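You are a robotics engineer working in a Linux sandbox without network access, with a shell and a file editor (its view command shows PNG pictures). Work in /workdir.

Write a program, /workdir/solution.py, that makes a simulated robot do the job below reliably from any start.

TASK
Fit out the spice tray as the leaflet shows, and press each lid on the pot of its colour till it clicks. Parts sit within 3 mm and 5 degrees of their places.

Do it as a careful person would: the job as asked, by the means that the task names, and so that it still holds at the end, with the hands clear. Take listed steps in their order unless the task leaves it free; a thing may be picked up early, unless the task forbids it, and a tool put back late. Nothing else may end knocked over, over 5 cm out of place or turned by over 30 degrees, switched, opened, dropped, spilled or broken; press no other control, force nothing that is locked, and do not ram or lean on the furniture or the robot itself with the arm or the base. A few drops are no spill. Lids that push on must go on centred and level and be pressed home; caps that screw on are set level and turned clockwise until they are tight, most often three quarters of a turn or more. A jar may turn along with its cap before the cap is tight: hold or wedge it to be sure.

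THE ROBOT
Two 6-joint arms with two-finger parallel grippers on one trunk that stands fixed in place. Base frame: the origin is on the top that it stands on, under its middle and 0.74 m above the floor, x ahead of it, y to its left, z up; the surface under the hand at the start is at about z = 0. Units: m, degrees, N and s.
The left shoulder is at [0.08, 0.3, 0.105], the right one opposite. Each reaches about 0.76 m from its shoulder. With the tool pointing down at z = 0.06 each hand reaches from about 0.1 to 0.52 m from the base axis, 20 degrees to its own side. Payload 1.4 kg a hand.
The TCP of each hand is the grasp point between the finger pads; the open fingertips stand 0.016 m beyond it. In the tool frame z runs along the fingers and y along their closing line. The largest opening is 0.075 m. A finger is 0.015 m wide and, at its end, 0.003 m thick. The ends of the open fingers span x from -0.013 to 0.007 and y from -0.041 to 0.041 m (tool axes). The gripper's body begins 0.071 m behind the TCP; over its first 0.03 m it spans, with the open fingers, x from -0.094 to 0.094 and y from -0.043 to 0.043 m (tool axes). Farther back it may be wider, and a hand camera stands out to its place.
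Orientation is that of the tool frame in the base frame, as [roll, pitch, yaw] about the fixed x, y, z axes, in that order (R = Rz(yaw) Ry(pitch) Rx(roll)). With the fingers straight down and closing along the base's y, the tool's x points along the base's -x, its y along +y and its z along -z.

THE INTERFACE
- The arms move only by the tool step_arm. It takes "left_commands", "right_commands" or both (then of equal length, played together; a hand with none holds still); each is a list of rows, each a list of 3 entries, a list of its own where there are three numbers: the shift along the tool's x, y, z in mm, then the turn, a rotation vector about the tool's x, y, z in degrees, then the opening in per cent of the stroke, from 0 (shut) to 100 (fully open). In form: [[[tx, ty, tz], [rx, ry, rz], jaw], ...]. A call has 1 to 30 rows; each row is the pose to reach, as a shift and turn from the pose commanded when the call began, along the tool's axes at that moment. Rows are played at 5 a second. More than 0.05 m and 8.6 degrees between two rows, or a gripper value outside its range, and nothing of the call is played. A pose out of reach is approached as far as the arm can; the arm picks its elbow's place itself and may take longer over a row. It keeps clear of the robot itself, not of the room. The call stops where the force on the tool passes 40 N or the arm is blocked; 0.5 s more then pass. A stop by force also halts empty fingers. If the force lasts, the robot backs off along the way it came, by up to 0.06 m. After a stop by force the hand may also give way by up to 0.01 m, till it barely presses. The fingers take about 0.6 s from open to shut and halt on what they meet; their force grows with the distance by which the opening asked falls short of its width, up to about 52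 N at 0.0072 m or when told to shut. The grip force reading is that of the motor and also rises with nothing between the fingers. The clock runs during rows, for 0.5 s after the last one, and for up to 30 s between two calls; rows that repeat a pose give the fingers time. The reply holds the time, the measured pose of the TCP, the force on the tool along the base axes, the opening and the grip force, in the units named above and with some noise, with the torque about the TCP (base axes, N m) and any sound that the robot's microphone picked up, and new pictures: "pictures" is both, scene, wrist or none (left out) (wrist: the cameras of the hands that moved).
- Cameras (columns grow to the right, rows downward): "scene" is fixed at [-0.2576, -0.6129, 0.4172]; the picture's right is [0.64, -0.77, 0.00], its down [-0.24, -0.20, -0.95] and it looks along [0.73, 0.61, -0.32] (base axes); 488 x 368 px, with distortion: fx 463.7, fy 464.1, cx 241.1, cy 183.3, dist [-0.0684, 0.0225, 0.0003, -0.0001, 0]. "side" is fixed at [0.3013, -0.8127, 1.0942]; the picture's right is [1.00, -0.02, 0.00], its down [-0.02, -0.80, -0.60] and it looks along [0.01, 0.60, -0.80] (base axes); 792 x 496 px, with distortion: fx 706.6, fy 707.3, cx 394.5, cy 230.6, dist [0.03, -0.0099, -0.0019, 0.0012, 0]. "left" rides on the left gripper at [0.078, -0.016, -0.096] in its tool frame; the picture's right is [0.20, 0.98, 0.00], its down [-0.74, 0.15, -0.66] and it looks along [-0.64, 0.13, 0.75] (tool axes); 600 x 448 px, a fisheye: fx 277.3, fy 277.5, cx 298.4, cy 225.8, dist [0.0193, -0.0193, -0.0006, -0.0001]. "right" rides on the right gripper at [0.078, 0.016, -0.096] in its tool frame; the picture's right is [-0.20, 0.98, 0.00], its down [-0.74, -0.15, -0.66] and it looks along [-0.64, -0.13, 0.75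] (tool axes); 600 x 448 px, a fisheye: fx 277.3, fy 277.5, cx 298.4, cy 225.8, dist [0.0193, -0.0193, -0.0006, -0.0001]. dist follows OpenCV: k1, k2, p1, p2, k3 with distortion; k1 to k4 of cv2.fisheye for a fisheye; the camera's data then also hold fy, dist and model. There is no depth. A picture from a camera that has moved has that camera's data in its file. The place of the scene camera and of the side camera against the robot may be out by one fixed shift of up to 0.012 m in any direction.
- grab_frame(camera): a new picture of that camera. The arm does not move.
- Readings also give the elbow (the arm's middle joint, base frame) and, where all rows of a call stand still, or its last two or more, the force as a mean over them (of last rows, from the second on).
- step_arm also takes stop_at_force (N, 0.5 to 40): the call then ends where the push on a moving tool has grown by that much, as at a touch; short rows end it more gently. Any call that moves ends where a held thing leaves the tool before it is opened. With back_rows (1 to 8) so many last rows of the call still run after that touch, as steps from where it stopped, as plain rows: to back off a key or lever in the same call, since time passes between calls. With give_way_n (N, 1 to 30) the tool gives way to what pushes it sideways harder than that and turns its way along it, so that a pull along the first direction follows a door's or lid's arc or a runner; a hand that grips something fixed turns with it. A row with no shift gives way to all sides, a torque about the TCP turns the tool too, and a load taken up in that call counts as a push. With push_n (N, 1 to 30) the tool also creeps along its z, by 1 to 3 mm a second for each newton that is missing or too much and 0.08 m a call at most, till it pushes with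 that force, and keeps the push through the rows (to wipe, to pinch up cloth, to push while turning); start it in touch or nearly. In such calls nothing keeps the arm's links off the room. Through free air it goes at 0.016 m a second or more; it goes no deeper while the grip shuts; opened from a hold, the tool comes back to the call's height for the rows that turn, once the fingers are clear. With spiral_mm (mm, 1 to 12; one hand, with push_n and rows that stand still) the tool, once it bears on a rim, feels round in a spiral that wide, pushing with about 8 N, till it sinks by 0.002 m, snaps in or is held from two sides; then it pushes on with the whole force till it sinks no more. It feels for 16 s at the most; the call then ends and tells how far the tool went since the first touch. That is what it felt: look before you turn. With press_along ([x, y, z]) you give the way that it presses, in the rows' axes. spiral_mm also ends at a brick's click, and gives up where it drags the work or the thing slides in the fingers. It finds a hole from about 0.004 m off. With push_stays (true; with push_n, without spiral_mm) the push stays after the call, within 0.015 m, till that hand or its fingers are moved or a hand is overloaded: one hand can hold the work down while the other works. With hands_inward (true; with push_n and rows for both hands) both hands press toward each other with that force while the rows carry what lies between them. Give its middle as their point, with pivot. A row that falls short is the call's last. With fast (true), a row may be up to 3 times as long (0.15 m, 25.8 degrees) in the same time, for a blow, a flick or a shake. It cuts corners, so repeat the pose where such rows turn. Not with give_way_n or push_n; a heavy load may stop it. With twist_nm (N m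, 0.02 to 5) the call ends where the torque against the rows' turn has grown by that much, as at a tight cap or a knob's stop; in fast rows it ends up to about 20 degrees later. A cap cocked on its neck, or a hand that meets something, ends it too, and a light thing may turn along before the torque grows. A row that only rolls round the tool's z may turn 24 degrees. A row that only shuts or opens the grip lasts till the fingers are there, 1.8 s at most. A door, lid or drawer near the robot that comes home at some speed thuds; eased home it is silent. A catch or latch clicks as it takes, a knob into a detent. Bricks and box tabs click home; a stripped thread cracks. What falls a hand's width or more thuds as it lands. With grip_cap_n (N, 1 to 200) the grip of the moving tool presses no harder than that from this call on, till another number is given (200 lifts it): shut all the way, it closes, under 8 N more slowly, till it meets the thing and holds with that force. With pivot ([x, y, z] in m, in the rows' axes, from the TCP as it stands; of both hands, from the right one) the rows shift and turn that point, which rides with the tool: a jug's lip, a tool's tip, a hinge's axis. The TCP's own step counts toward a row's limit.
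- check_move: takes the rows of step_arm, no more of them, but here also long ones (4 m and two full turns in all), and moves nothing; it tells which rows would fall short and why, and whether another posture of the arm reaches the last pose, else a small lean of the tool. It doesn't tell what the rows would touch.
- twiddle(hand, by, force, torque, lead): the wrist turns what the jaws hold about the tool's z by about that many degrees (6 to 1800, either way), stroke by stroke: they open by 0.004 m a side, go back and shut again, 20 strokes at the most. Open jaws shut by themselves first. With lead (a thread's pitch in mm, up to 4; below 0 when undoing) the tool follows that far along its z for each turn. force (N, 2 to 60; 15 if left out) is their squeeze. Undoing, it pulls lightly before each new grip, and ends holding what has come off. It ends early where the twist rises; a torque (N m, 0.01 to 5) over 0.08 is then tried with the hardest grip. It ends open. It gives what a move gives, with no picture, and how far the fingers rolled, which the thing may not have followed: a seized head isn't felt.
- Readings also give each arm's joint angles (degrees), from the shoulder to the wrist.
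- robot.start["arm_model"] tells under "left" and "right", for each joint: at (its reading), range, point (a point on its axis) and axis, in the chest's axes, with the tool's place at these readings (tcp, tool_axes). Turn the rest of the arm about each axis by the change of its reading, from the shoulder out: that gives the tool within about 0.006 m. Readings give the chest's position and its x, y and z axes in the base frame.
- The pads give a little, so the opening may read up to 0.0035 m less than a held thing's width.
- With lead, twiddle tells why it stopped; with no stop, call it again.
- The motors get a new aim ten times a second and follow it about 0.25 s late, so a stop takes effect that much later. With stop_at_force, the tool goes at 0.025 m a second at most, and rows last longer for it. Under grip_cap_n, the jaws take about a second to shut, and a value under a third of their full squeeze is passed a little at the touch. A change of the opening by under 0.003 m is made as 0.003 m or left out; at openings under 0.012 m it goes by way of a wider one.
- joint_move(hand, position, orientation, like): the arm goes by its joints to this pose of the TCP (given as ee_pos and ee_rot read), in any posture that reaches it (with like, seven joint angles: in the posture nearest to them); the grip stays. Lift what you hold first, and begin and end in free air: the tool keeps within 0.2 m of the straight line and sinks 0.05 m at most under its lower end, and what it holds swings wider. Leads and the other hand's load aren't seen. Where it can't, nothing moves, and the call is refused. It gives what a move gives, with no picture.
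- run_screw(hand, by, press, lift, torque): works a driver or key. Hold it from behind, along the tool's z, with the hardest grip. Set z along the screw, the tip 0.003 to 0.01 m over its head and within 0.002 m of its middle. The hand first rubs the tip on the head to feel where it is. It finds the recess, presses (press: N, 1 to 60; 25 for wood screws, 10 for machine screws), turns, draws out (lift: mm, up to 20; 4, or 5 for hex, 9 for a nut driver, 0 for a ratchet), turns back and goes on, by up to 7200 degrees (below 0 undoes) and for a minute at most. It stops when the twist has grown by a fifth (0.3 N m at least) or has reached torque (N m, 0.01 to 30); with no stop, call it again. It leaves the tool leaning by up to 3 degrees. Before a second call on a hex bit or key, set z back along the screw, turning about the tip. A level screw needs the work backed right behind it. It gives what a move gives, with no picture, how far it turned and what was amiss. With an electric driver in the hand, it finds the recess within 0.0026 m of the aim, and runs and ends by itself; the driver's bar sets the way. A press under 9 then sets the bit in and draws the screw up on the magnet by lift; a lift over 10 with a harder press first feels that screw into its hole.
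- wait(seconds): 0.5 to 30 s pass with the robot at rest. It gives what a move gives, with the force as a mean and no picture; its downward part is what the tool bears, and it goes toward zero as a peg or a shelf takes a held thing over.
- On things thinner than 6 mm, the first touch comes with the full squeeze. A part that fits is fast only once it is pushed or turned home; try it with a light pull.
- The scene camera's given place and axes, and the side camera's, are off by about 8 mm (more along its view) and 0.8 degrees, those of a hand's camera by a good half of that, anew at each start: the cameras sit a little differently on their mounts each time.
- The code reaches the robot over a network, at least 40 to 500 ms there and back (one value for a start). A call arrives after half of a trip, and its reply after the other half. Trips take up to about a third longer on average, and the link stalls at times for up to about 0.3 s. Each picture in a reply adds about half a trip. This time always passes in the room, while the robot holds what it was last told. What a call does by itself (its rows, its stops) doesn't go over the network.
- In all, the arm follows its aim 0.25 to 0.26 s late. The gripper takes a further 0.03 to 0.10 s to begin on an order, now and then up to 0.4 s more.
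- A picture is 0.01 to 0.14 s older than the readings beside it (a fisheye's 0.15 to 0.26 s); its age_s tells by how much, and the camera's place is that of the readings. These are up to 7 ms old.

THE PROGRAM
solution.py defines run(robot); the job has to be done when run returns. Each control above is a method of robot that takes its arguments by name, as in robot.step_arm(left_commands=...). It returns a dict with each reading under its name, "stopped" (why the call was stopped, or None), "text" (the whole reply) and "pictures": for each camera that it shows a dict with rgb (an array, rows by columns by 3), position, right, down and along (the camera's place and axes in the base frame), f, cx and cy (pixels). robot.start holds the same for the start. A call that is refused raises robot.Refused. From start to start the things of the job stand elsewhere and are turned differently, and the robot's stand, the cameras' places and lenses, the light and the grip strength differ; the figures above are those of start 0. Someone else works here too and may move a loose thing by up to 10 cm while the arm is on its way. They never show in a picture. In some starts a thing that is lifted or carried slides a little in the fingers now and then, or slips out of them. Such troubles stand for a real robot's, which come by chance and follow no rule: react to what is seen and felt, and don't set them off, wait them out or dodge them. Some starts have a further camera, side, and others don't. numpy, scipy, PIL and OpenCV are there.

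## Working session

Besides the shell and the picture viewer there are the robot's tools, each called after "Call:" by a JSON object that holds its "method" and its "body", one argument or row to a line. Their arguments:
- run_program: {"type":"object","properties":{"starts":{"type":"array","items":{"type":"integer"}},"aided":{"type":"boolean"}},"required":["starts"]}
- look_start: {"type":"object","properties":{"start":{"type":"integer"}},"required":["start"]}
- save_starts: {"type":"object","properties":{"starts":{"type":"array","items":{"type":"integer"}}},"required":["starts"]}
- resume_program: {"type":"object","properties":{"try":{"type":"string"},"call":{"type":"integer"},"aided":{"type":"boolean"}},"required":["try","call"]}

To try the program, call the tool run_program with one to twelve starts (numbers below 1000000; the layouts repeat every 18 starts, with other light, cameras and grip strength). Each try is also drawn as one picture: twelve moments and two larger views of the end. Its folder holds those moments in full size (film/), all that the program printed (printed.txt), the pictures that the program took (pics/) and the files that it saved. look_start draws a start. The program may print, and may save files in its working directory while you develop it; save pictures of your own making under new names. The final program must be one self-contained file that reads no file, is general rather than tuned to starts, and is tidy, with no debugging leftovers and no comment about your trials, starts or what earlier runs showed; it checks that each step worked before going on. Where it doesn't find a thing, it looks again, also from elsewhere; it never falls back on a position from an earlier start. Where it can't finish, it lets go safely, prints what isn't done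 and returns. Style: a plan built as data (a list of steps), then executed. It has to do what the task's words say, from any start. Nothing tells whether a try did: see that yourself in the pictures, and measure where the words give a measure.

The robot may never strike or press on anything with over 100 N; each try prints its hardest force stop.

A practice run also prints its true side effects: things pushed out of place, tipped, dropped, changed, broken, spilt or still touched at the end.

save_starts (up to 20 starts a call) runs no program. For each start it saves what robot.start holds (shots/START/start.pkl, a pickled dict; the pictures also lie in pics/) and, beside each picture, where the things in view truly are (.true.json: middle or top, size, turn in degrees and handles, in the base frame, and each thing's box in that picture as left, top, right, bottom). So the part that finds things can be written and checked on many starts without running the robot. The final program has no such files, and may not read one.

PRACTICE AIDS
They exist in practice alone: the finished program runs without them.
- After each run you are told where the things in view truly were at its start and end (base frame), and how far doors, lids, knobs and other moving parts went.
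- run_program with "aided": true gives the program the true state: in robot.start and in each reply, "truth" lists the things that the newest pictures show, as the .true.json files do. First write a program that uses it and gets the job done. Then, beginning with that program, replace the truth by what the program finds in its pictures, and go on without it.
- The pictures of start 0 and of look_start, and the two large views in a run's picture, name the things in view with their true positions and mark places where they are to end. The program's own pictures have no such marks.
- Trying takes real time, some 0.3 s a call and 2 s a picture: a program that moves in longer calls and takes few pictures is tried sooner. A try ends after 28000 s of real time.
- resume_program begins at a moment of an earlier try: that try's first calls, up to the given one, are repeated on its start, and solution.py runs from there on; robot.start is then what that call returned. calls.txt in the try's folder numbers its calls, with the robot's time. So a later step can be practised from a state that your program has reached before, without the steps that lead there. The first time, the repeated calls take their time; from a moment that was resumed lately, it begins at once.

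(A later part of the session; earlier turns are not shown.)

Call:
{"method": "run_program", "body": {
  "starts": [137,143,161,139,127,128,129,130],
  "aided": true
}}

```text
start 137: the program ran to its end; ended at 910 s after 464 calls; force stops 0; side effects: none; picture: runs/045_start137/film.png
truly, at the start (base frame, m): spice tray middle [0.354, -0.043, 0.018], turned -87.0 degrees; long divider middle [0.446, 0.205, 0.032], turned -90.0 degrees; short divider middle [0.403, 0.205, 0.032], turned -90.0 degrees; short divider middle [0.489, 0.205, 0.032], turned -90.0 degrees; red spice pot middle [0.468, -0.142, 0.021], turned 18.0 degrees; yellow spice pot middle [0.227, -0.197, 0.021], turned -88.0 degrees; green spice pot middle [0.3, -0.258, 0.039], turned 79.0 degrees; blue spice pot middle [0.491, -0.217, 0.021], turned 153.0 degrees; orange spice pot middle [0.466, -0.331, 0.039], turned -94.0 degrees; black spice pot middle [0.295, -0.339, 0.039], turned -51.0 degrees; red pot lid middle [0.356, 0.095, 0.03], turned 18.0 degrees; yellow pot lid middle [0.29, 0.136, 0.03], turned -176.0 degrees; green pot lid middle [0.338, 0.205, 0.03], turned -90.0 degrees; blue pot lid middle [0.349, 0.337, 0.021], turned 30.0 degrees; orange pot lid middle [0.262, 0.281, 0.03], turned -90.0 degrees; black pot lid middle [0.257, 0.213, 0.03], turned 127.0 degrees
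truly, at the end (base frame, m): spice tray middle [0.356, -0.043, 0.018], turned -87.0 degrees; long divider middle [0.356, -0.043, 0.022], turned -87.0 degrees; short divider middle [0.358, -0.071, 0.022], turned 3.0 degrees; short divider middle [0.354, -0.015, 0.022], turned 3.0 degrees; red spice pot middle [0.38, 0.015, 0.029], turned 45.0 degrees; yellow spice pot middle [0.383, -0.041, 0.029], turned -61.0 degrees; green spice pot middle [0.387, -0.098, 0.029], turned 110.0 degrees; blue spice pot middle [0.324, 0.011, 0.029], turned -169.0 degrees; orange spice pot middle [0.328, -0.044, 0.029], turned -44.0 degrees; black spice pot middle [0.331, -0.1, 0.029], turned -20.0 degrees; red pot lid middle [0.38, 0.015, 0.056], turned 1.0 degrees; yellow pot lid middle [0.383, -0.041, 0.056], turned -74.0 degrees; green pot lid middle [0.387, -0.098, 0.056], turned -102.0 degrees; blue pot lid middle [0.324, 0.011, 0.056], turned -27.0 degrees; orange pot lid middle [0.328, -0.044, 0.056], turned -148.0 degrees; black pot lid middle [0.331, -0.1, 0.056], turned -36.0 degrees
all steps are done

start 143: the program ran to its end; ended at 1092 s after 583 calls; force stops 0; side effects: none; picture: runs/045_start143/film.png
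truly, at the start (base frame, m): spice tray middle [0.348, 0.06, 0.018], turned -90.0 degrees; long divider middle [0.446, 0.305, 0.032], turned -90.0 degrees; short divider middle [0.403, 0.305, 0.032], turned -90.0 degrees; short divider middle [0.489, 0.305, 0.032], turned -90.0 degrees; red spice pot middle [0.413, -0.176, 0.039], turned -171.0 degrees; yellow spice pot middle [0.55, -0.165, 0.022], turned -84.0 degrees; green spice pot middle [0.356, -0.077, 0.039], turned 104.0 degrees; blue spice pot middle [0.382, -0.253, 0.039], turned -113.0 degrees; orange spice pot middle [0.484, -0.003, 0.022], turned 3.0 degrees; black spice pot middle [0.27, -0.18, 0.028], turned -179.0 degrees; red pot lid middle [0.319, 0.189, 0.03], turned -173.0 degrees; yellow pot lid middle [0.216, 0.187, 0.021], turned 139.0 degrees; green pot lid middle [0.338, 0.305, 0.03], turned -90.0 degrees; blue pot lid middle [0.328, 0.436, 0.022], turned 74.0 degrees; orange pot lid middle [0.249, 0.403, 0.03], turned -12.0 degrees; black pot lid middle [0.241, 0.278, 0.03], turned -66.0 degrees
truly, at the end (base frame, m): spice tray middle [0.349, 0.06, 0.018], turned -90.0 degrees; long divider middle [0.349, 0.06, 0.022], turned -90.0 degrees; short divider middle [0.349, 0.032, 0.022], turned 180.0 degrees; short divider middle [0.349, 0.088, 0.022], turned 180.0 degrees; red spice pot middle [0.377, 0.117, 0.029], turned -115.0 degrees; yellow spice pot middle [0.377, 0.061, 0.029], turned 23.0 degrees; green spice pot middle [0.376, 0.005, 0.029], turned 102.0 degrees; blue spice pot middle [0.322, 0.116, 0.029], turned -71.0 degrees; orange spice pot middle [0.322, 0.061, 0.029], turned -139.0 degrees; black spice pot middle [0.321, 0.004, 0.029], turned 174.0 degrees; red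 pot lid middle [0.377, 0.117, 0.056], turned 178.0 degrees; yellow pot lid middle [0.377, 0.061, 0.056], turned -90.0 degrees; green pot lid middle [0.376, 0.005, 0.056], turned -134.0 degrees; blue pot lid middle [0.322, 0.116, 0.056], turned -42.0 degrees; orange pot lid middle [0.322, 0.061, 0.056], turned -83.0 degrees; black pot lid middle [0.321, 0.004, 0.056], turned -106.0 degrees
setback: the hand does not get to the yellow lid
setback: the left arm is in its own way
all steps are done

start 161: the program ran to its end; ended at 1127 s after 527 calls; force stops 0; side effects: none; picture: runs/045_start161/film.png
truly, at the start (base frame, m): spice tray middle [0.348, 0.06, 0.018], turned -90.0 degrees; long divider middle [0.446, 0.305, 0.032], turned -90.0 degrees; short divider middle [0.403, 0.305, 0.032], turned -90.0 degrees; short divider middle [0.489, 0.305, 0.032], turned -90.0 degrees; red spice pot middle [0.413, -0.176, 0.039], turned -171.0 degrees; yellow spice pot middle [0.55, -0.165, 0.022], turned -84.0 degrees; green spice pot middle [0.356, -0.077, 0.039], turned 104.0 degrees; blue spice pot middle [0.382, -0.253, 0.039], turned -113.0 degrees; orange spice pot middle [0.484, -0.003, 0.022], turned 3.0 degrees; black spice pot middle [0.27, -0.18, 0.028], turned -179.0 degrees; red pot lid middle [0.319, 0.189, 0.03], turned -173.0 degrees; yellow pot lid middle [0.216, 0.187, 0.021], turned 139.0 degrees; green pot lid middle [0.338, 0.305, 0.03], turned -90.0 degrees; blue pot lid middle [0.328, 0.436, 0.022], turned 74.0 degrees; orange pot lid middle [0.249, 0.403, 0.03], turned -12.0 degrees; black pot lid middle [0.241, 0.278, 0.03], turned -66.0 degrees
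truly, at the end (base frame, m): spice tray middle [0.349, 0.061, 0.018], turned -89.0 degrees; long divider middle [0.349, 0.061, 0.022], turned -89.0 degrees; short divider middle [0.349, 0.033, 0.022], turned -179.0 degrees; short divider middle [0.349, 0.089, 0.022], turned -179.0 degrees; red spice pot middle [0.377, 0.118, 0.029], turned -119.0 degrees; yellow spice pot middle [0.376, 0.063, 0.029], turned -57.0 degrees; green spice pot middle [0.377, 0.006, 0.029], turned 109.0 degrees; blue spice pot middle [0.32, 0.117, 0.029], turned -70.0 degrees; orange spice pot middle [0.32, 0.062, 0.029], turned -11.0 degrees; black spice pot middle [0.321, 0.005, 0.029], turned 158.0 degrees; red pot lid middle [0.377, 0.118, 0.056], turned 172.0 degrees; yellow pot lid middle [0.376, 0.063, 0.056], turned 25.0 degrees; green pot lid middle [0.377, 0.006, 0.056], turned -126.0 degrees; blue pot lid middle [0.32, 0.117, 0.056], turned -43.0 degrees; orange pot lid middle [0.32, 0.062, 0.056], turned -82.0 degrees; black pot lid middle [0.321, 0.005, 0.056], turned -111.0 degrees
all steps are done

start 139: the program ran to its end; ended at 1008 s after 533 calls; force stops 0; side effects: none; picture: runs/045_start139/film.png
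truly, at the start (base frame, m): spice tray middle [0.313, -0.003, 0.018], turned -87.0 degrees; long divider middle [0.396, 0.255, 0.032], turned -90.0 degrees; short divider middle [0.353, 0.255, 0.032], turned -90.0 degrees; short divider middle [0.439, 0.255, 0.032], turned -90.0 degrees; red spice pot middle [0.202, -0.274, 0.029], turned 100.0 degrees; yellow spice pot middle [0.371, -0.409, 0.022], turned 180.0 degrees; green spice pot middle [0.165, -0.2, 0.022], turned -85.0 degrees; blue spice pot middle [0.482, -0.331, 0.022], turned -94.0 degrees; orange spice pot middle [0.283, -0.203, 0.039], turned 31.0 degrees; black spice pot middle [0.4, -0.245, 0.039], turned -72.0 degrees; red pot lid middle [0.339, 0.148, 0.03], turned 5.0 degrees; yellow pot lid middle [0.291, 0.261, 0.03], turned 119.0 degrees; green pot lid middle [0.441, 0.123, 0.021], turned 134.0 degrees; blue pot lid middle [0.316, 0.359, 0.03], turned 141.0 degrees; orange pot lid middle [0.386, 0.386, 0.022], turned -171.0 degrees; black pot lid middle [0.182, 0.238, 0.03], turned -83.0 degrees
truly, at the end (base frame, m): spice tray middle [0.313, -0.003, 0.018], turned -87.0 degrees; long divider middle [0.314, -0.002, 0.022], turned -87.0 degrees; short divider middle [0.315, -0.03, 0.022], turned 3.0 degrees; short divider middle [0.312, 0.026, 0.022], turned 3.0 degrees; red spice pot middle [0.337, 0.055, 0.029], turned -67.0 degrees; yellow spice pot middle [0.341, 0.0, 0.029], turned 153.0 degrees; green spice pot middle [0.345, -0.056, 0.029], turned 4.0 degrees; blue spice pot middle [0.282, 0.053, 0.029], turned -108.0 degrees; orange spice pot middle [0.285, -0.004, 0.029], turned 145.0 degrees; black spice pot middle [0.289, -0.06, 0.029], turned -58.0 degrees; red pot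 lid middle [0.337, 0.055, 0.056], turned 44.0 degrees; yellow pot lid middle [0.341, 0.0, 0.056], turned 90.0 degrees; green pot lid middle [0.345, -0.056, 0.056], turned 41.0 degrees; blue pot lid middle [0.282, 0.053, 0.056], turned 86.0 degrees; orange pot lid middle [0.285, -0.004, 0.056], turned 135.0 degrees; black pot lid middle [0.289, -0.06, 0.056], turned -146.0 degrees
all steps are done

start 127: the program ran to its end; ended at 1213 s after 618 calls; force stops 0; side effects: none; picture: runs/045_start127/film.png
truly, at the start (base frame, m): spice tray middle [0.419, -0.005, 0.018], turned -15.0 degrees; long divider middle [0.446, 0.255, 0.032], turned -90.0 degrees; short divider middle [0.403, 0.255, 0.032], turned -90.0 degrees; short divider middle [0.489, 0.255, 0.032], turned -90.0 degrees; red spice pot middle [0.227, -0.216, 0.028], turned -65.0 degrees; yellow spice pot middle [0.511, -0.314, 0.021], turned -117.0 degrees; green spice pot middle [0.23, -0.13, 0.028], turned 162.0 degrees; blue spice pot middle [0.371, -0.329, 0.039], turned 9.0 degrees; orange spice pot middle [0.427, -0.217, 0.039], turned 141.0 degrees; black spice pot middle [0.329, -0.233, 0.039], turned -117.0 degrees; red pot lid middle [0.295, 0.124, 0.021], turned 5.0 degrees; yellow pot lid middle [0.398, 0.161, 0.03], turned 3.0 degrees; green pot lid middle [0.214, 0.137, 0.02], turned -73.0 degrees; blue pot lid middle [0.338, 0.331, 0.03], turned -90.0 degrees; orange pot lid middle [0.253, 0.367, 0.03], turned 14.0 degrees; black pot lid middle [0.274, 0.266, 0.03], turned 73.0 degrees
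truly, at the end (base frame, m): spice tray middle [0.42, -0.004, 0.018], turned -15.0 degrees; long divider middle [0.42, -0.004, 0.022], turned -14.0 degrees; short divider middle [0.393, 0.002, 0.022], turned -105.0 degrees; short divider middle [0.447, -0.011, 0.022], turned 75.0 degrees; red spice pot middle [0.373, 0.037, 0.029], turned 90.0 degrees; yellow spice pot middle [0.427, 0.023, 0.029], turned -89.0 degrees; green spice pot middle [0.481, 0.009, 0.029], turned -119.0 degrees; blue spice pot middle [0.359, -0.016, 0.029], turned 85.0 degrees; orange spice pot middle [0.412, -0.031, 0.029], turned 152.0 degrees; black spice pot middle [0.467, -0.045, 0.029], turned -94.0 degrees; red pot lid middle [0.373, 0.037, 0.056], turned 79.0 degrees; yellow pot lid middle [0.427, 0.023, 0.056], turned -4.0 degrees; green pot lid middle [0.481, 0.009, 0.056], turned 44.0 degrees; blue pot lid middle [0.359, -0.016, 0.056], turned -137.0 degrees; orange pot lid middle [0.412, -0.031, 0.056], turned -77.0 degrees; black pot lid middle [0.467, -0.045, 0.056], turned 1.0 degrees
all steps are done

start 128: the program ran to its end; ended at 1019 s after 514 calls; force stops 0; side effects: none; picture: runs/045_start128/film.png
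truly, at the start (base frame, m): spice tray middle [0.332, -0.039, 0.018], turned -95.0 degrees; long divider middle [0.446, 0.205, 0.032], turned -90.0 degrees; short divider middle [0.403, 0.205, 0.032], turned -90.0 degrees; short divider middle [0.489, 0.205, 0.032], turned -90.0 degrees; red spice pot middle [0.288, -0.29, 0.039], turned 123.0 degrees; yellow spice pot middle [0.393, -0.463, 0.022], turned -175.0 degrees; green spice pot middle [0.468, -0.131, 0.021], turned -150.0 degrees; blue spice pot middle [0.288, -0.364, 0.039], turned 38.0 degrees; orange spice pot middle [0.389, -0.242, 0.039], turned -136.0 degrees; black spice pot middle [0.462, -0.291, 0.039], turned -81.0 degrees; red pot lid middle [0.405, 0.096, 0.03], turned -91.0 degrees; yellow pot lid middle [0.302, 0.11, 0.03], turned 17.0 degrees; green pot lid middle [0.289, 0.182, 0.03], turned 89.0 degrees; blue pot lid middle [0.338, 0.281, 0.03], turned -90.0 degrees; orange pot lid middle [0.251, 0.337, 0.021], turned -36.0 degrees; black pot lid middle [0.231, 0.225, 0.03], turned -90.0 degrees
truly, at the end (base frame, m): spice tray middle [0.333, -0.04, 0.018], turned -95.0 degrees; long divider middle [0.333, -0.04, 0.022], turned -95.0 degrees; short divider middle [0.331, -0.068, 0.022], turned -5.0 degrees; short divider middle [0.336, -0.012, 0.022], turned -5.0 degrees; red spice pot middle [0.365, 0.014, 0.029], turned 161.0 degrees; yellow spice pot middle [0.362, -0.042, 0.029], turned -177.0 degrees; green spice pot middle [0.356, -0.097, 0.029], turned -138.0 degrees; blue spice pot middle [0.31, 0.018, 0.029], turned 179.0 degrees; orange spice pot middle [0.305, -0.038, 0.029], turned -18.0 degrees; black spice pot middle [0.3, -0.093, 0.029], turned 6.0 degrees;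 red pot lid middle [0.365, 0.014, 0.056], turned -27.0 degrees; yellow pot lid middle [0.362, -0.042, 0.056], turned 15.0 degrees; green pot lid middle [0.356, -0.097, 0.056], turned 57.0 degrees; blue pot lid middle [0.31, 0.018, 0.056], turned -133.0 degrees; orange pot lid middle [0.305, -0.038, 0.056], turned -136.0 degrees; black pot lid middle [0.3, -0.093, 0.056], turned 96.0 degrees
setback: the green lid is not where it was
all steps are done

start 129: the program ran to its end; ended at 3286 s after 1283 calls; force stops 0; side effects: none; picture: runs/045_start129/film.png
truly, at the start (base frame, m): spice tray middle [0.405, 0.084, 0.018], turned 7.0 degrees; long divider middle [0.446, 0.305, 0.032], turned -90.0 degrees; short divider middle [0.403, 0.305, 0.032], turned -90.0 degrees; short divider middle [0.489, 0.305, 0.032], turned -90.0 degrees; red spice pot middle [0.231, -0.154, 0.021], turned 117.0 degrees; yellow spice pot middle [0.493, -0.074, 0.028], turned -7.0 degrees; green spice pot middle [0.307, -0.16, 0.039], turned 81.0 degrees; blue spice pot middle [0.34, -0.272, 0.039], turned 177.0 degrees; orange spice pot middle [0.302, -0.038, 0.028], turned 104.0 degrees; black spice pot middle [0.23, -0.229, 0.021], turned -12.0 degrees; red pot lid middle [0.362, 0.229, 0.03], turned -94.0 degrees; yellow pot lid middle [0.251, 0.235, 0.03], turned 47.0 degrees; green pot lid middle [0.325, 0.303, 0.03], turned -76.0 degrees; blue pot lid middle [0.324, 0.394, 0.03], turned 6.0 degrees; orange pot lid middle [0.262, 0.381, 0.03], turned -90.0 degrees; black pot lid middle [0.262, 0.305, 0.03], turned -90.0 degrees
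truly, at the end (base frame, m): spice tray middle [0.406, 0.084, 0.018], turned 6.0 degrees; long divider middle [0.407, 0.084, 0.022], turned -174.0 degrees; short divider middle [0.249, 0.416, 0.045], turned -152.0 degrees; short divider middle [0.434, 0.087, 0.036], turned 96.0 degrees; red spice pot middle [0.231, -0.154, 0.021], turned 117.0 degrees; yellow spice pot middle [0.493, -0.074, 0.028], turned -7.0 degrees; green spice pot middle [0.307, -0.16, 0.039], turned 81.0 degrees; blue spice pot middle [0.34, -0.272, 0.039], turned 177.0 degrees; orange spice pot middle [0.302, -0.038, 0.028], turned 104.0 degrees; black spice pot middle [0.23, -0.229, 0.021], turned -12.0 degrees; red pot lid middle [0.147, 0.572, 0.016], turned -94.0 degrees; yellow pot lid middle [0.203, 0.533, 0.011], turned 34.0 degrees; green pot lid middle [0.205, 0.584, 0.014], turned 104.0 degrees; blue pot lid middle [0.487, 0.546, 0.012], turned 108.0 degrees; orange pot lid middle [0.359, 0.518, 0.012], turned -131.0 degrees; black pot lid middle [0.306, 0.527, 0.012], turned -144.0 degrees
setback: the tray is not where it was
setback: the hand does not get to the short divider
setback: the hand does not get to the short divider
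setback: the hand does not get to the short divider
setback: the fingers missed the short divider
setback: the short divider is not where it was
setback: the fingers missed the short divider
setback: the short divider does not go fully down
setback: the short divider does not go fully down
setback: the short divider does not go fully down
setback: the short divider does not go fully down
setback: the short divider does not go fully down
setback: the short divider does not go fully down
setback: the short divider does not go fully down
setback: the short divider does not go fully down
setback: the short divider does not go fully down
setback: the short divider does not go fully down
setback: the short divider does not go fully down
setback: the short divider does not go fully down
not done: tamp the short divider, slot the short divider, tamp the short divider, stand the green pot, stand the yellow pot, stand the red pot, stand the black pot, stand the orange pot, stand the blue pot, cap the green lid, cap the yellow lid, cap the red lid, cap the black lid, cap the orange lid, cap the blue lid, trim the green lid, trim the yellow lid, trim the red lid, trim the black lid, trim the orange lid, trim the blue lid

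start 130: the program ran to its end; ended at 1175 s after 612 calls; force stops 0; side effects: none; picture: runs/045_start130/film.png
truly, at the start (base frame, m): spice tray middle [0.343, -0.035, 0.018], turned -94.0 degrees; long divider middle [0.444, 0.21, 0.032], turned -88.0 degrees; short divider middle [0.401, 0.208, 0.032], turned -88.0 degrees; short divider middle [0.487, 0.212, 0.032], turned -88.0 degrees; red spice pot middle [0.235, -0.275, 0.021], turned -2.0 degrees; yellow spice pot middle [0.494, -0.403, 0.029], turned -156.0 degrees; green spice pot middle [0.36, -0.216, 0.039], turned -64.0 degrees; blue spice pot middle [0.404, -0.37, 0.039], turned -29.0 degrees; orange spice pot middle [0.454, -0.212, 0.039], turned 37.0 degrees; black spice pot middle [0.217, -0.173, 0.022], turned 88.0 degrees; red pot lid middle [0.356, 0.128, 0.03], turned 47.0 degrees; yellow pot lid middle [0.272, 0.109, 0.03], turned -124.0 degrees; green pot lid middle [0.336, 0.206, 0.03], turned -88.0 degrees; blue pot lid middle [0.333, 0.281, 0.03], turned -88.0 degrees; orange pot lid middle [0.428, 0.341, 0.021], turned -104.0 degrees; black pot lid middle [0.26, 0.202, 0.03], turned -88.0 degrees
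truly, at the end (base frame, m): spice tray middle [0.345, -0.034, 0.018], turned -93.0 degrees; long divider middle [0.345, -0.034, 0.022], turned -93.0 degrees; short divider middle [0.343, -0.062, 0.022], turned -3.0 degrees; short divider middle [0.346, -0.006, 0.022], turned -3.0 degrees; red spice pot middle [0.375, 0.021, 0.029], turned 60.0 degrees; yellow spice pot middle [0.372, -0.036, 0.029], turned -82.0 degrees; green spice pot middle [0.369, -0.091, 0.029], turned -45.0 degrees; blue spice pot middle [0.319, 0.023, 0.029], turned 131.0 degrees; orange spice pot middle [0.317, -0.033, 0.029], turned 165.0 degrees; black spice pot middle [0.313, -0.088, 0.029], turned -109.0 degrees; red pot lid middle [0.375, 0.021, 0.056], turned 30.0 degrees; yellow pot lid middle [0.372, -0.036, 0.056], turned -145.0 degrees; green pot lid middle [0.369, -0.091, 0.056], turned -121.0 degrees; blue pot lid middle [0.319, 0.023, 0.056], turned -127.0 degrees; orange pot lid middle [0.317, -0.033, 0.056], turned -167.0 degrees; black pot lid middle [0.313, -0.088, 0.056], turned -123.0 degrees
setback: the right arm was stopped: stopped in row 4 (right hand): the held thing left the tool; the commanded pose is now the measured one
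all steps are done
```

View /workdir/runs/045_start129/film.png

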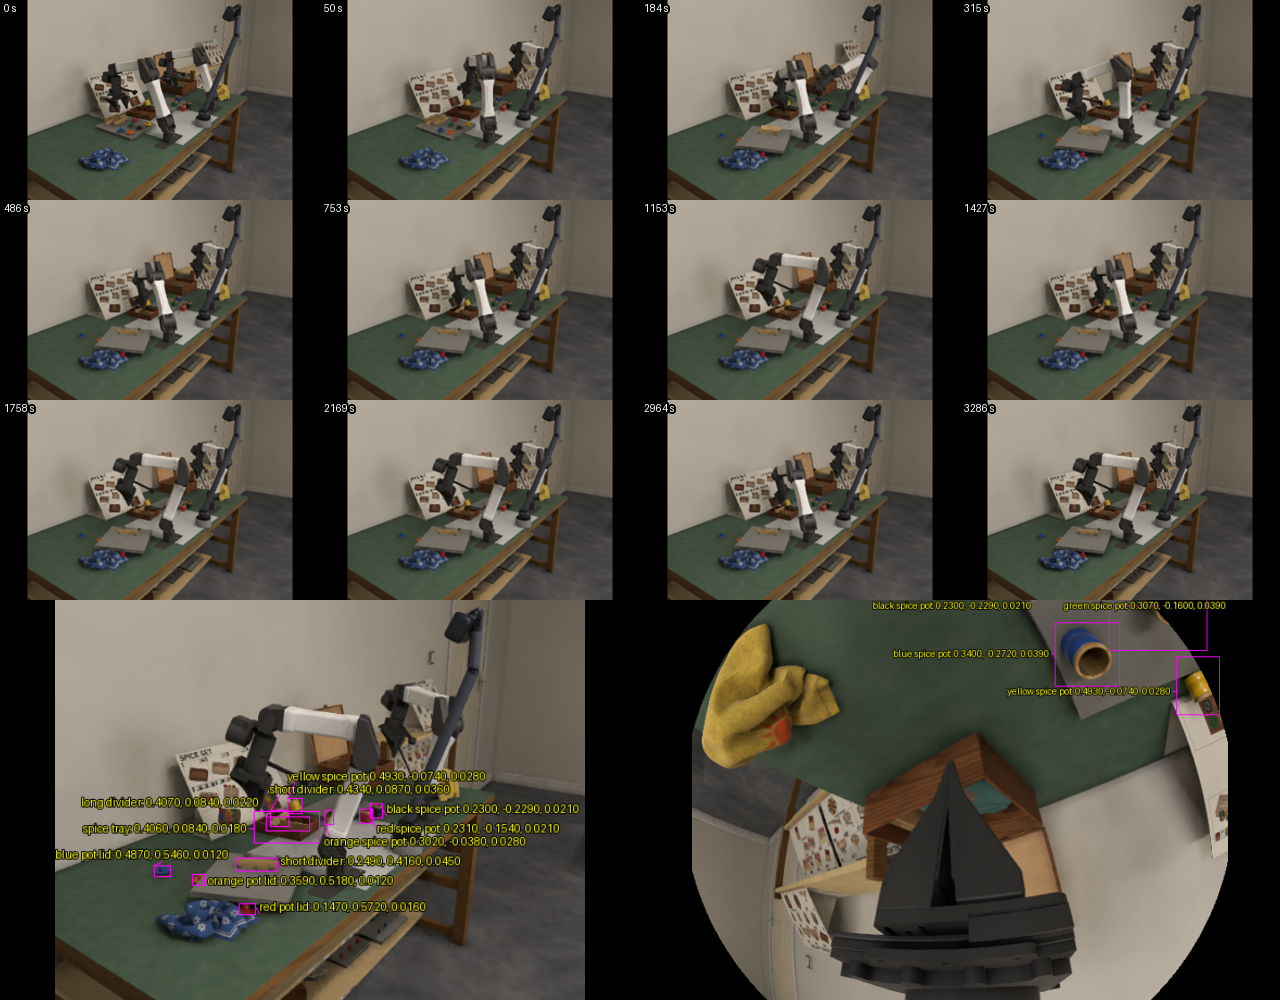

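```bash
cd /workdir; cut -c1-170 runs/045_start129/dev.txt | sed -n 1,230p | grep -v "tray tray"
```

```text
[16 t50] calibration 0.7738525189601074 2.1457017828218463 [-0.64  0.05 -0.49 -1.32  0.6  -0.38  0.13  0.55 -0.96 -1.82 -0.29 -1.58]
[16 t50] calibration 0.8791252487639067 3.1572405330557887 [-0.68  0.04 -0.49 -1.3   0.61 -0.4   0.23  0.56 -0.99 -1.79 -0.14 -1.51]
[16 t50] calibration 0.8771281883822855 3.162831602341851 [-0.67  0.04 -0.48 -1.32  0.61 -0.4   0.23  0.56 -0.99 -1.79 -0.13 -1.51]
[18 t63] again 1.7633163956875875 0.9011682
[18 t63] leaflet [555.  90.   0.] 5.1847696
[18 t63] box [ 418. -452.    0.] 3.2265217
[18 t63] stock green pot [ 321. -160.   38.] tilt 0 [0.6]
[18 t63] stock yellow pot [505. -66.  30.] tilt 30 [0.59]
[18 t63] stock orange pot [314. -37.  29.] tilt 29 [0.62]
[18 t63] stock blue pot [ 352. -273.   36.] tilt 1 [0.59]
[18 t63] stock yellow lid [260. 239.  31.] tilt 1 [0.73]
[18 t63] stock orange lid [268. 386.  31.] tilt 1 [0.65]
[18 t63] stock blue lid [329. 399.  31.] tilt 7 [0.56]
[18 t63] stock black lid [270. 310.  28.] tilt 1 [0.55]
[18 t63] stock long divider [454. 313.  33.] tilt 1 [0.59]
[18 t63] stock short divider [411. 313.  31.] tilt 0 [0.55]
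[18 t63] stock short divider [499. 313.  32.] tilt 0 [0.5]
[18 t63] stock red lid [372. 234.  30.] tilt 8 [0.55]
[18 t63] stock green lid [333. 308.  28.] tilt 3 [0.53]
[18 t63] stock red pot [ 240. -156.   19.] tilt 1 [0.39]
[18 t63] stock black pot [ 238. -231.   20.] tilt 1 [0.3]
[18 t63] checkpoint s0
[21 t0] plan long divider ('left', np.float64(1.1))
[22 t102] confirm long divider l moved [-1.7  0.2 -1.1  0.3  4.3 -0.6] z 17.8 tilt 4.4 [0.91 0.42]
[23 t103] confirm long divider l moved [-2.2  4.5  0.1 -0.9  7.1  0.2] z 18.2 tilt 11.6 [0.83 0.39]
[25 t107] grasp miss [-0.84 -0.    0.98 -0.    0.28 -0.  ] width 0.0033 56.7
[26 t108] load long divider l moved [ 4.1 -0.  -2.2  0.   0.8 -0. ] z 20.1 tilt 11.8 [0.41 0.41]
[26 t108] put 0.26879419485269573
[27 t113] SETBACK the tray is not where it was
[30 t121] load long divider l moved [ 0.   0.  -3.7 -0.  -2.7  0. ] z 98.6 tilt 2.9 [0.5 0.5]
[38 t140] put 0.2882463321350021
[40 t148] load long divider l moved [ 0.6 -0.1  4.3 -0.   1.9 -0.1] z 54.4 tilt 4.1 [0.79 0.79]
[40 t148] measure [19.45  9.38 45.78  2.44 -3.34  0.12] F [0.9 0.6 0.4]
[43 t0] witness tray r moved [ 3.2 -1.2  0.  -0.3 -0.2 -0.7] z 0.7 tilt 0.1 [0.72]
[43 t0] load long divider l moved [-0.1  0.1  0.8  0.  -0.6  0. ] z 53.2 tilt 6.1 [0.64 0.64]
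[43 t0] measure [-8.1   0.66 44.46  0.26  5.89 -0.18] F [-0.9 -0.5  1.1]
[43 t0] CORNERS near [-7.65  0.9  25.23] far [-9.34  0.41  7.69]
[46 t0] witness tray r moved [ 3.5 -0.9 -0.  -0.2 -0.2 -0.6] z 0.7 tilt 0.1 [0.77]
[46 t0] load long divider l moved [-0.  -0.1 -0.2 -0.   0.5 -0. ] z 43.3 tilt 7.8 [0.7 0.7]
[46 t0] measure [-8.5  -0.46 34.51 -0.38  7.56  0.14] F [ 0.3 -0.1 -0.2]
[46 t0] CORNERS near [-7.76 -0.63 17.76] far [-8.62 -0.28 -4.73]
[48 t0] witness tray r moved [ 3.5 -1.  -0.1 -0.1 -0.3 -0.7] z 0.8 tilt 0.1 [0.77]
[48 t0] load long divider l moved [-0.   0.1 -0.  -0.   0.   0. ] z 39.9 tilt 8.2 [0.69 0.7 ]
[48 t0] measure [ 0.35  0.1  31.07 -0.02  7.86  0.13] F [-1.9  0.9 -0.2]
[48 t0] CORNERS near [ 1.15 -0.09 14.76] far [ 0.72  0.29 -8.63]
[50 t0] witness tray r moved [ 3.3 -0.7 -0.2 -0.3 -0.1 -0.7] z 0.8 tilt 0.2 [0.74]
[50 t0] load long divider l moved [ 0.2 -0.1 -0.6  0.  -0.1 -0. ] z 31.3 tilt 5.4 [0.63 0.63]
[50 t0] measure [-0.33  0.65 22.37 -0.01  5.3  -0.23] F [ 0.7 -0.9  0.3]
[50 t0] CORNERS near [0.04 0.99 2.27] far [  0.56   0.31 -13.53]
[52 t0] witness tray r moved [ 3.3 -0.7 -0.4 -0.5 -0.1 -0.7] z 0.7 tilt 0.3 [0.72]
[52 t0] load long divider l moved [-0.3  0.1  0.2  0.  -0.8  0.1] z 24.4 tilt 3.8 [0.56 0.56]
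[52 t0] measure [-0.17  0.47 15.28  0.05  3.77 -0.09] F [-0.2 -0.4  1. ]
[52 t0] CORNERS near [ 0.01  0.61 -7.11] far [  0.85   0.34 -18.34]
[54 t176] press 2 [-0.1 -0.2  3.9] False [-0.02 -0.52 -0.25  0.47  0.37  0.02]
[56 t0] witness tray r moved [ 3.6  0.6  0.1 -0.2 -0.2 -0.5] z 0.9 tilt 0.2 [0.69]
[56 t0] load long divider l moved [ 0.2 -0.3 -1.6 -0.   0.2 -0.1] z 10.9 tilt 0.7 [0.85 0.85]
[56 t0] measure [-0.47 -0.22  2.04 -0.31  0.47  0.21] F [ 0.6 -1.1  2.5]
[58 t185] press 3 [-0.4 -0.8  4.9] False [-0.13 -0.32 -1.73  0.3   0.37 -0.06]
[60 t0] witness tray r moved [ 3.9  0.4  0.7 -0.3 -0.2 -0.5] z 1.3 tilt 0.2 [0.68]
[60 t0] load long divider l moved [-0.3  0.   0.1  0.  -0.1  0. ] z 10.4 tilt 0.5 [0.81 0.81]
[60 t0] measure [ 0.24 -0.37  1.76 -0.41  0.18 -0.01] F [0.  0.4 3.6]
[63 t195] checkpoint s1
[64 t0] witness tray r moved [ 4.   0.5  0.8 -0.3 -0.2 -0.4] z 1.4 tilt 0.2 [0.7]
[64 t0] HEIGHTS [1.68 1.55] 0.8863636
[64 t0] checkpoint s2
[68 t212] find short divider [289. 356.  29.] tilt 0 [0.3]
[71 t224] find short divider [296. 351.  36.] tilt 2 [0.31]
[80 t250] stock green pot [ 324. -159.   34.] tilt 1 [0.59]
[80 t250] stock yellow pot [505. -72.  27.] tilt 34 [0.58]
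[80 t250] stock blue pot [ 351. -274.   38.] tilt 0 [0.6]
[80 t250] stock blue lid [493. 552.  13.] tilt 4 [0.58]
[80 t250] stock orange pot [314. -38.  27.] tilt 32 [0.54]
[80 t250] stock red pot [ 241. -154.   17.] tilt 1 [0.51]
[80 t250] stock yellow lid [ 173. -550.   26.] tilt 56 [0.31]
[80 t250] stock short divider [294. 355.  32.] tilt 90 [0.3]
[80 t250] stock short divider [261. 418.  40.] tilt 3 [0.35]
[80 t250] stock black pot [ 240. -231.   21.] tilt 1 [0.27]
[80 t250] stock red lid [ 240. -152.   20.] tilt 59 [0.]
[80 t250] stock green lid [ 312. -165.   27.] tilt 66 [0.2]
[80 t250] stock black lid [ 255. -171.   17.] tilt 48 [0.26]
[84 t290] find short divider [297. 356.  30.] tilt 91 [0.56]
[84 t290] plan short divider None
[86 t0] detour short divider ('left', np.float64(31.6), 0.028, 0.044)
[87 t293] confirm short divider l moved [-1.7  2.2 -6.9 -0.2 -0.5  0.3] z 23.0 tilt 91.1 [0.7  0.61]
[88 t296] confirm short divider l moved [ 1.6  0.4 -1.4  0.3 -0.7 -0.2] z 21.7 tilt 91.2 [0.81 0.73]
[89 t297] SETBACK the hand does not get to the short divider
[94 t304] plan short divider None
[96 t0] detour short divider ('left', np.float64(34.1), 0.028, 0.044)
[97 t306] confirm short divider l moved [ 1.3 -0.   0.   0.  -0.1 -0.2] z 21.7 tilt 91.2 [0.78 0.7 ]
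[98 t307] confirm short divider l moved [ 0.8  0.3  1.   0.1 -0.1 -0.1] z 22.7 tilt 91.2 [0.8  0.72]
[99 t309] SETBACK the hand does not get to the short divider
[104 t315] plan short divider None
[106 t0] detour short divider ('left', np.float64(35.3), 0.028, 0.044)
[107 t318] confirm short divider l moved [ 2.3  0.3 -0.8 -0.1  0.1  0. ] z 21.9 tilt 91.2 [0.81 0.69]
[108 t320] confirm short divider l moved [-2.1 -1.2  0.4  0.  -0.  -0.1] z 22.2 tilt 91.2 [0.72 0.57]
[109 t322] SETBACK the hand does not get to the short divider
[114 t328] plan short divider None
[116 t0] detour short divider ('left', np.float64(43.5), 0.028, 0.044)
[117 t330] confirm short divider l moved [ 3.9  2.8 -0.9 -0.1 -0.1  0.2] z 21.4 tilt 91.3 [0.81 0.69]
[118 t332] confirm short divider l moved [-1.  -0.6  1.  -0.   0.1  0. ] z 22.4 tilt 91.2 [0.71 0.59]
[120 t335] press 3 [ 0.5 -0.1  8.8] False [-0.68 -0.2  -4.92  0.04 -0.28  0.01]
[121 t337] grasp miss [ 0.71 -0.    4.92 -0.    0.28 -0.  ] width 0.0033 57.4
[122 t338] SETBACK the fingers missed the short divider
[129 t353] find short divider [295. 351.  30.] tilt 90 [0.48]
[129 t353] plan short divider None
[131 t0] detour short divider ('left', np.float64(32.0), 0.028, 0.044)
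[132 t358] confirm short divider l moved [ 3.3  1.8 -0.1 -0.1  0.2  0.3] z 30.1 tilt 89.9 [0.46 0.29]
[132 t358] SETBACK the short divider is not where it was
[139 t371] find short divider [298. 353.  29.] tilt 90 [0.52]
[139 t371] plan short divider None
[141 t0] detour short divider ('left', np.float64(39.6), 0.028, 0.044)
[142 t376] confirm short divider l moved [-1.3 -0.1  0.5  0.  -0.1  0.1] z 29.5 tilt 90.2 [0.48 0.31]
[143 t378] confirm short divider l moved [ 0.7  0.7 -0.5  0.1 -0.6  0.1] z 29.1 tilt 90.3 [0.47 0.33]
[147 t383] press 3 [ 0.9 -0.8  2.1] False [-0.94 -0.99  2.58  0.34 -0.14 -0.  ]
[148 t389] grasp miss [ 0.93 -0.   -2.58 -0.    0.14  0.  ] width 0.02 57.3
[149 t391] SETBACK the fingers missed the short divider
[156 t403] find short divider [290. 354.  42.] tilt 5 [0.52]
[158 t0] plan short divider ('left', np.float64(1.3))
[159 t407] confirm short divider l moved [-0.4  0.4 -0.   3.1  2.   0.3] z 27.7 tilt 8.0 [0.81 0.42]
[160 t409] confirm short divider l moved [ 1.3 -0.5  0.  -1.8 -2.2 -0.5] z 27.7 tilt 5.9 [0.77 0.3 ]
[162 t412] grasp miss [-0.26  0.   -0.25  0.    0.07  0.  ] width 0.0029 56.9
[163 t414] load short divider l moved [-0.4  0.   0.4 -0.  -2.1 -0. ] z 61.0 tilt 7.4 [0.77 0.77]
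[163 t414] put 1.1629023209720775
[164 t419] load short divider l moved [ 0.2 -0.1  1.5  0.   0.4 -0. ] z 49.4 tilt 0.8 [0.94 0.94]
[164 t419] measure [-2.09  1.85 40.55 -0.05  0.99  0.07] F [-0.1  1.   0.4]
[167 t0] witness tray r moved [ 6.1 -0.4  1.1  0.5  0.5 -0.5] z 1.8 tilt 0.4 [0.82]
[167 t0] load short divider l moved [ 0.8 -0.1  0.  -0.   2.2 -0. ] z 55.5 tilt 11.4 [0.79 0.79]
[167 t0] measure [-8.78  1.09 46.77 -0.18 11.6  -0.2 ] F [-0.4  1.1  0. ]
[167 t0] CORNERS near [-7.6   1.31 30.33] far [-11.4    0.87   7.2 ]
[170 t0] witness tray r moved [ 5.5 -0.7  1.1  0.4  0.4 -0.7] z 1.9 tilt 0.3 [0.8]
[170 t0] load short divider l moved [-0.2  0.1  0.3  0.  -0.5  0. ] z 42.7 tilt 9.8 [0.76 0.76]
[170 t0] measure [-7.53 -0.44 33.87  0.08 10.   -0.23] F [ 0.8 -0.2 -0.5]
[170 t0] CORNERS near [-6.65 -0.22 15.86] far [-7.69 -0.66 -4.12]
[172 t0] witness tray r moved [ 6.2  0.7  1.3  0.5  0.3 -0.5] z 2.0 tilt 0.3 [0.79]
[172 t0] load short divider l moved [ 0.  -0.  -0.2 -0.   0.1 -0. ] z 45.1 tilt 11.0 [0.75 0.75]
[172 t0] measure [-2.83  0.74 36.43  0.63 11.22  0.24] F [-0.3  2.5 -0.3]
[172 t0] CORNERS near [-1.73  0.44 19.61] far [-3.39  1.04 -2.75]
[174 t0] witness tray r moved [ 5.6 -0.2  1.1  0.6  0.3 -0.7] z 2.1 tilt 0.4 [0.78]
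[174 t0] load short divider l moved [ 0.1  0.  -0.1 -0.  -0.   0. ] z 44.3 tilt 11.3 [0.81 0.81]
[174 t0] measure [ 0.84 -0.62 35.41  0.78 11.45  0.05] F [-1.2  0.3 -0.5]
[174 t0] CORNERS near [ 1.98 -0.75 18.83] far [ 0.49 -0.49 -4.01]
[176 t0] witness tray r moved [ 5.2 -0.3  1.5  0.6  0.3 -0.7] z 2.3 tilt 0.4 [0.8]
[176 t0] load short divider l moved [-0.  -0.   0.1  0.   0.3 -0. ] z 34.4 tilt 6.5 [0.83 0.83]
[176 t0] measure [-0.11 -0.17 25.61  0.3   6.84  0.09] F [-1.5  0.4 -0.9]
[176 t0] CORNERS near [ 0.3  -0.27  4.46] far [ 0.58 -0.06 -9.23]
[178 t0] witness tray r moved [ 5.   0.   1.7  0.6  0.2 -0.8] z 2.5 tilt 0.3 [0.74]
[178 t0] load short divider l moved [ 0.2 -0.  -0.1 -0.  -0.  -0. ] z 29.0 tilt 4.6 [0.85 0.85]
[178 t0] measure [-0.5  -0.06 20.22  0.14  4.98 -0.06] F [-0.3  0.7 -0.2]
[178 t0] CORNERS near [-0.28 -0.01 -2.79] far [  0.4   -0.11 -12.77]
[180 t450] press 2 [-0.8 -0.6  7.7] False [ -3.14   0.08 -12.05  -0.77  -0.55   0.23]
[182 t0] witness tray r moved [ 4.8 -0.1  2.1  0.5  0.4 -0.7] z 2.3 tilt 0.5 [0.75]
[182 t0] load short divider l moved [-0.2  0.1 -0.7  0.  -0.3  0. ] z 22.2 tilt 1.5 [0.82 0.82]
[182 t0] measure [ 0.49  0.31 14.08  0.82 -1.09 -0.01] F [ 0.7 -0.7  6.6]
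[184 t456] press 3 [-1.9  1.6  6.8] False [ -4.26  -0.54 -12.46  -0.58  -1.28   0.62]
[186 t0] witness tray r moved [ 5.8  1.2  2.4  0.5  0.4 -0.4] z 2.2 tilt 0.5 [0.76]
[186 t0] load short divider l moved [-0.3 -0.  -0.  -0.  -0.  -0. ] z 22.1 tilt 1.7 [0.84 0.84]
[186 t0] measure [ 0.77  0.42 14.19  0.67 -1.4  -0.2 ] F [-1.1  1.4  7.5]
[188 t463] press 5 [-1.3  1.1  8.3] False [ -3.45   0.16 -12.81  -0.42  -1.3    0.27]
[190 t0] witness tray r moved [ 5.9  1.2  2.7  0.4  0.4 -0.3] z 2.3 tilt 0.6 [0.76]
[190 t0] load short divider l moved [-0.1 -0.  -0.1 -0.  -0.  -0. ] z 21.8 tilt 1.5 [0.84 0.84]
[190 t0] measure [ 0.77  0.38 14.23  0.51 -1.45 -0.2 ] F [-0.9  1.4  8. ]
[194 t472] checkpoint s3
[195 t0] witness tray r moved [ 5.7  0.9  3.   0.3  0.4 -0.4] z 2.6 tilt 0.5 [0.73]
[195 t0] HEIGHTS [15.71 13.29] 0.9302131
[200 t484] press 8 [-1.3  0.6  0.1] False [ 20.79 -12.87  22.65   4.15   4.13  -1.66]
[205 t0] witness tray r moved [ 2.4  2.3 -0.2  0.3  0.5 -0.2] z 0.8 tilt 0.4 [0.69]
[205 t0] HEIGHTS [12.3  16.91] 0.91799706
[211 t515] press 8 [-0.8  1.   0.6] False [ 15.43 -10.59  20.18   3.62   2.8   -0.93]
[216 t0] witness tray r moved [ 2.6  1.7  0.3  0.2  0.4 -0.3] z 0.7 tilt 0.3 [0.71]
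[216 t0] HEIGHTS [16.88 12.14] 0.9411765
[220 t540] press 8 [-0.9  0.5  8.1] False [ 2.95 -1.75  1.67  0.49  0.84 -0.27]
[225 t0] witness tray r moved [ 2.2  1.8 -0.4  0.4  0.3 -0.3] z 0.8 tilt 0.3 [0.68]
[225 t0] HEIGHTS [10.31 18.75] 0.8996331
[232 t571] press 8 [-0.1 -0.1  0.1] False [ 12.09 -10.35  20.03   3.7    2.44  -0.75]
[237 t0] witness tray r moved [ 2.8  2.6  0.1  0.3  0.4 -0.2] z 0.4 tilt 0.3 [0.7]
[237 t0] HEIGHTS [16.41 12.07] 0.9313725
[243 t597] press 8 [-0.1  0.4  8. ] False [ 2.5  -1.58  1.71  0.73  0.81 -0.18]
[248 t0] witness tray r moved [ 1.9  1.7 -0.3  0.2  0.3 -0.3] z 0.7 tilt 0.2 [0.7]
[248 t0] HEIGHTS [10.28 18.59] 0.9223301
[253 t623] press 8 [-1.   0.  -0.2] False [ 11.48 -10.86  19.8    3.72   2.49  -0.79]
[258 t0] witness tray r moved [ 2.4  2.   0.3  0.3  0.4 -0.2] z 0.5 tilt 0.4 [0.7]
[258 t0] HEIGHTS [14.06 14.93] 0.8323732
[263 t653] press 8 [-0.3  1.   8.6] False [ 1.42 -1.17  0.57  0.56  0.53 -0.05]
[268 t0] witness tray r moved [ 2.3  1.8  0.2  0.3  0.2 -0.4] z 0.9 tilt 0.2 [0.69]
[268 t0] HEIGHTS [18.28 10.29] 0.7941176
[274 t683] press 8 [-0.9 -0.6  8.9] False [ 2.63 -2.11  2.2   0.58  0.81 -0.01]
[276 t686] SETBACK the short divider does not go fully down
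[283 t0] witness tray r moved [ 2.3  2.  -0.3  0.4  0.4 -0.3] z 0.5 tilt 0.3 [0.67]
[283 t0] HEIGHTS [10.18 18.66] 0.9075879
[292 t722] press 8 [-1.   1.   0.3] False [ 11.95 -10.19  18.41   3.86   2.43  -1.05]
[297 t0] witness tray r moved [ 3.1  2.3  0.3  0.4  0.4 -0.2] z 0.5 tilt 0.4 [0.68]
[297 t0] HEIGHTS [14.49 14.74] 0.93175495
[302 t752] press 8 [-0.3  0.4  8.3] False [ 1.56 -1.06 -0.66  0.07  0.34 -0.05]
[307 t0] witness tray r moved [ 2.6  1.9  0.3  0.3  0.4 -0. ] z 0.8 tilt 0.2 [0.71]
[307 t0] HEIGHTS [18.01 10.76] 0.85294116
[317 t782] press 8 [0.3 0.2 0.1] False [ 22.21 -12.03  17.56   3.75   4.06  -1.72]
[322 t0] witness tray r moved [ 2.4  1.7 -0.6  0.3  0.5 -0.4] z 0.3 tilt 0.4 [0.71]
[322 t0] HEIGHTS [14.92 14.08] 0.8543689
```

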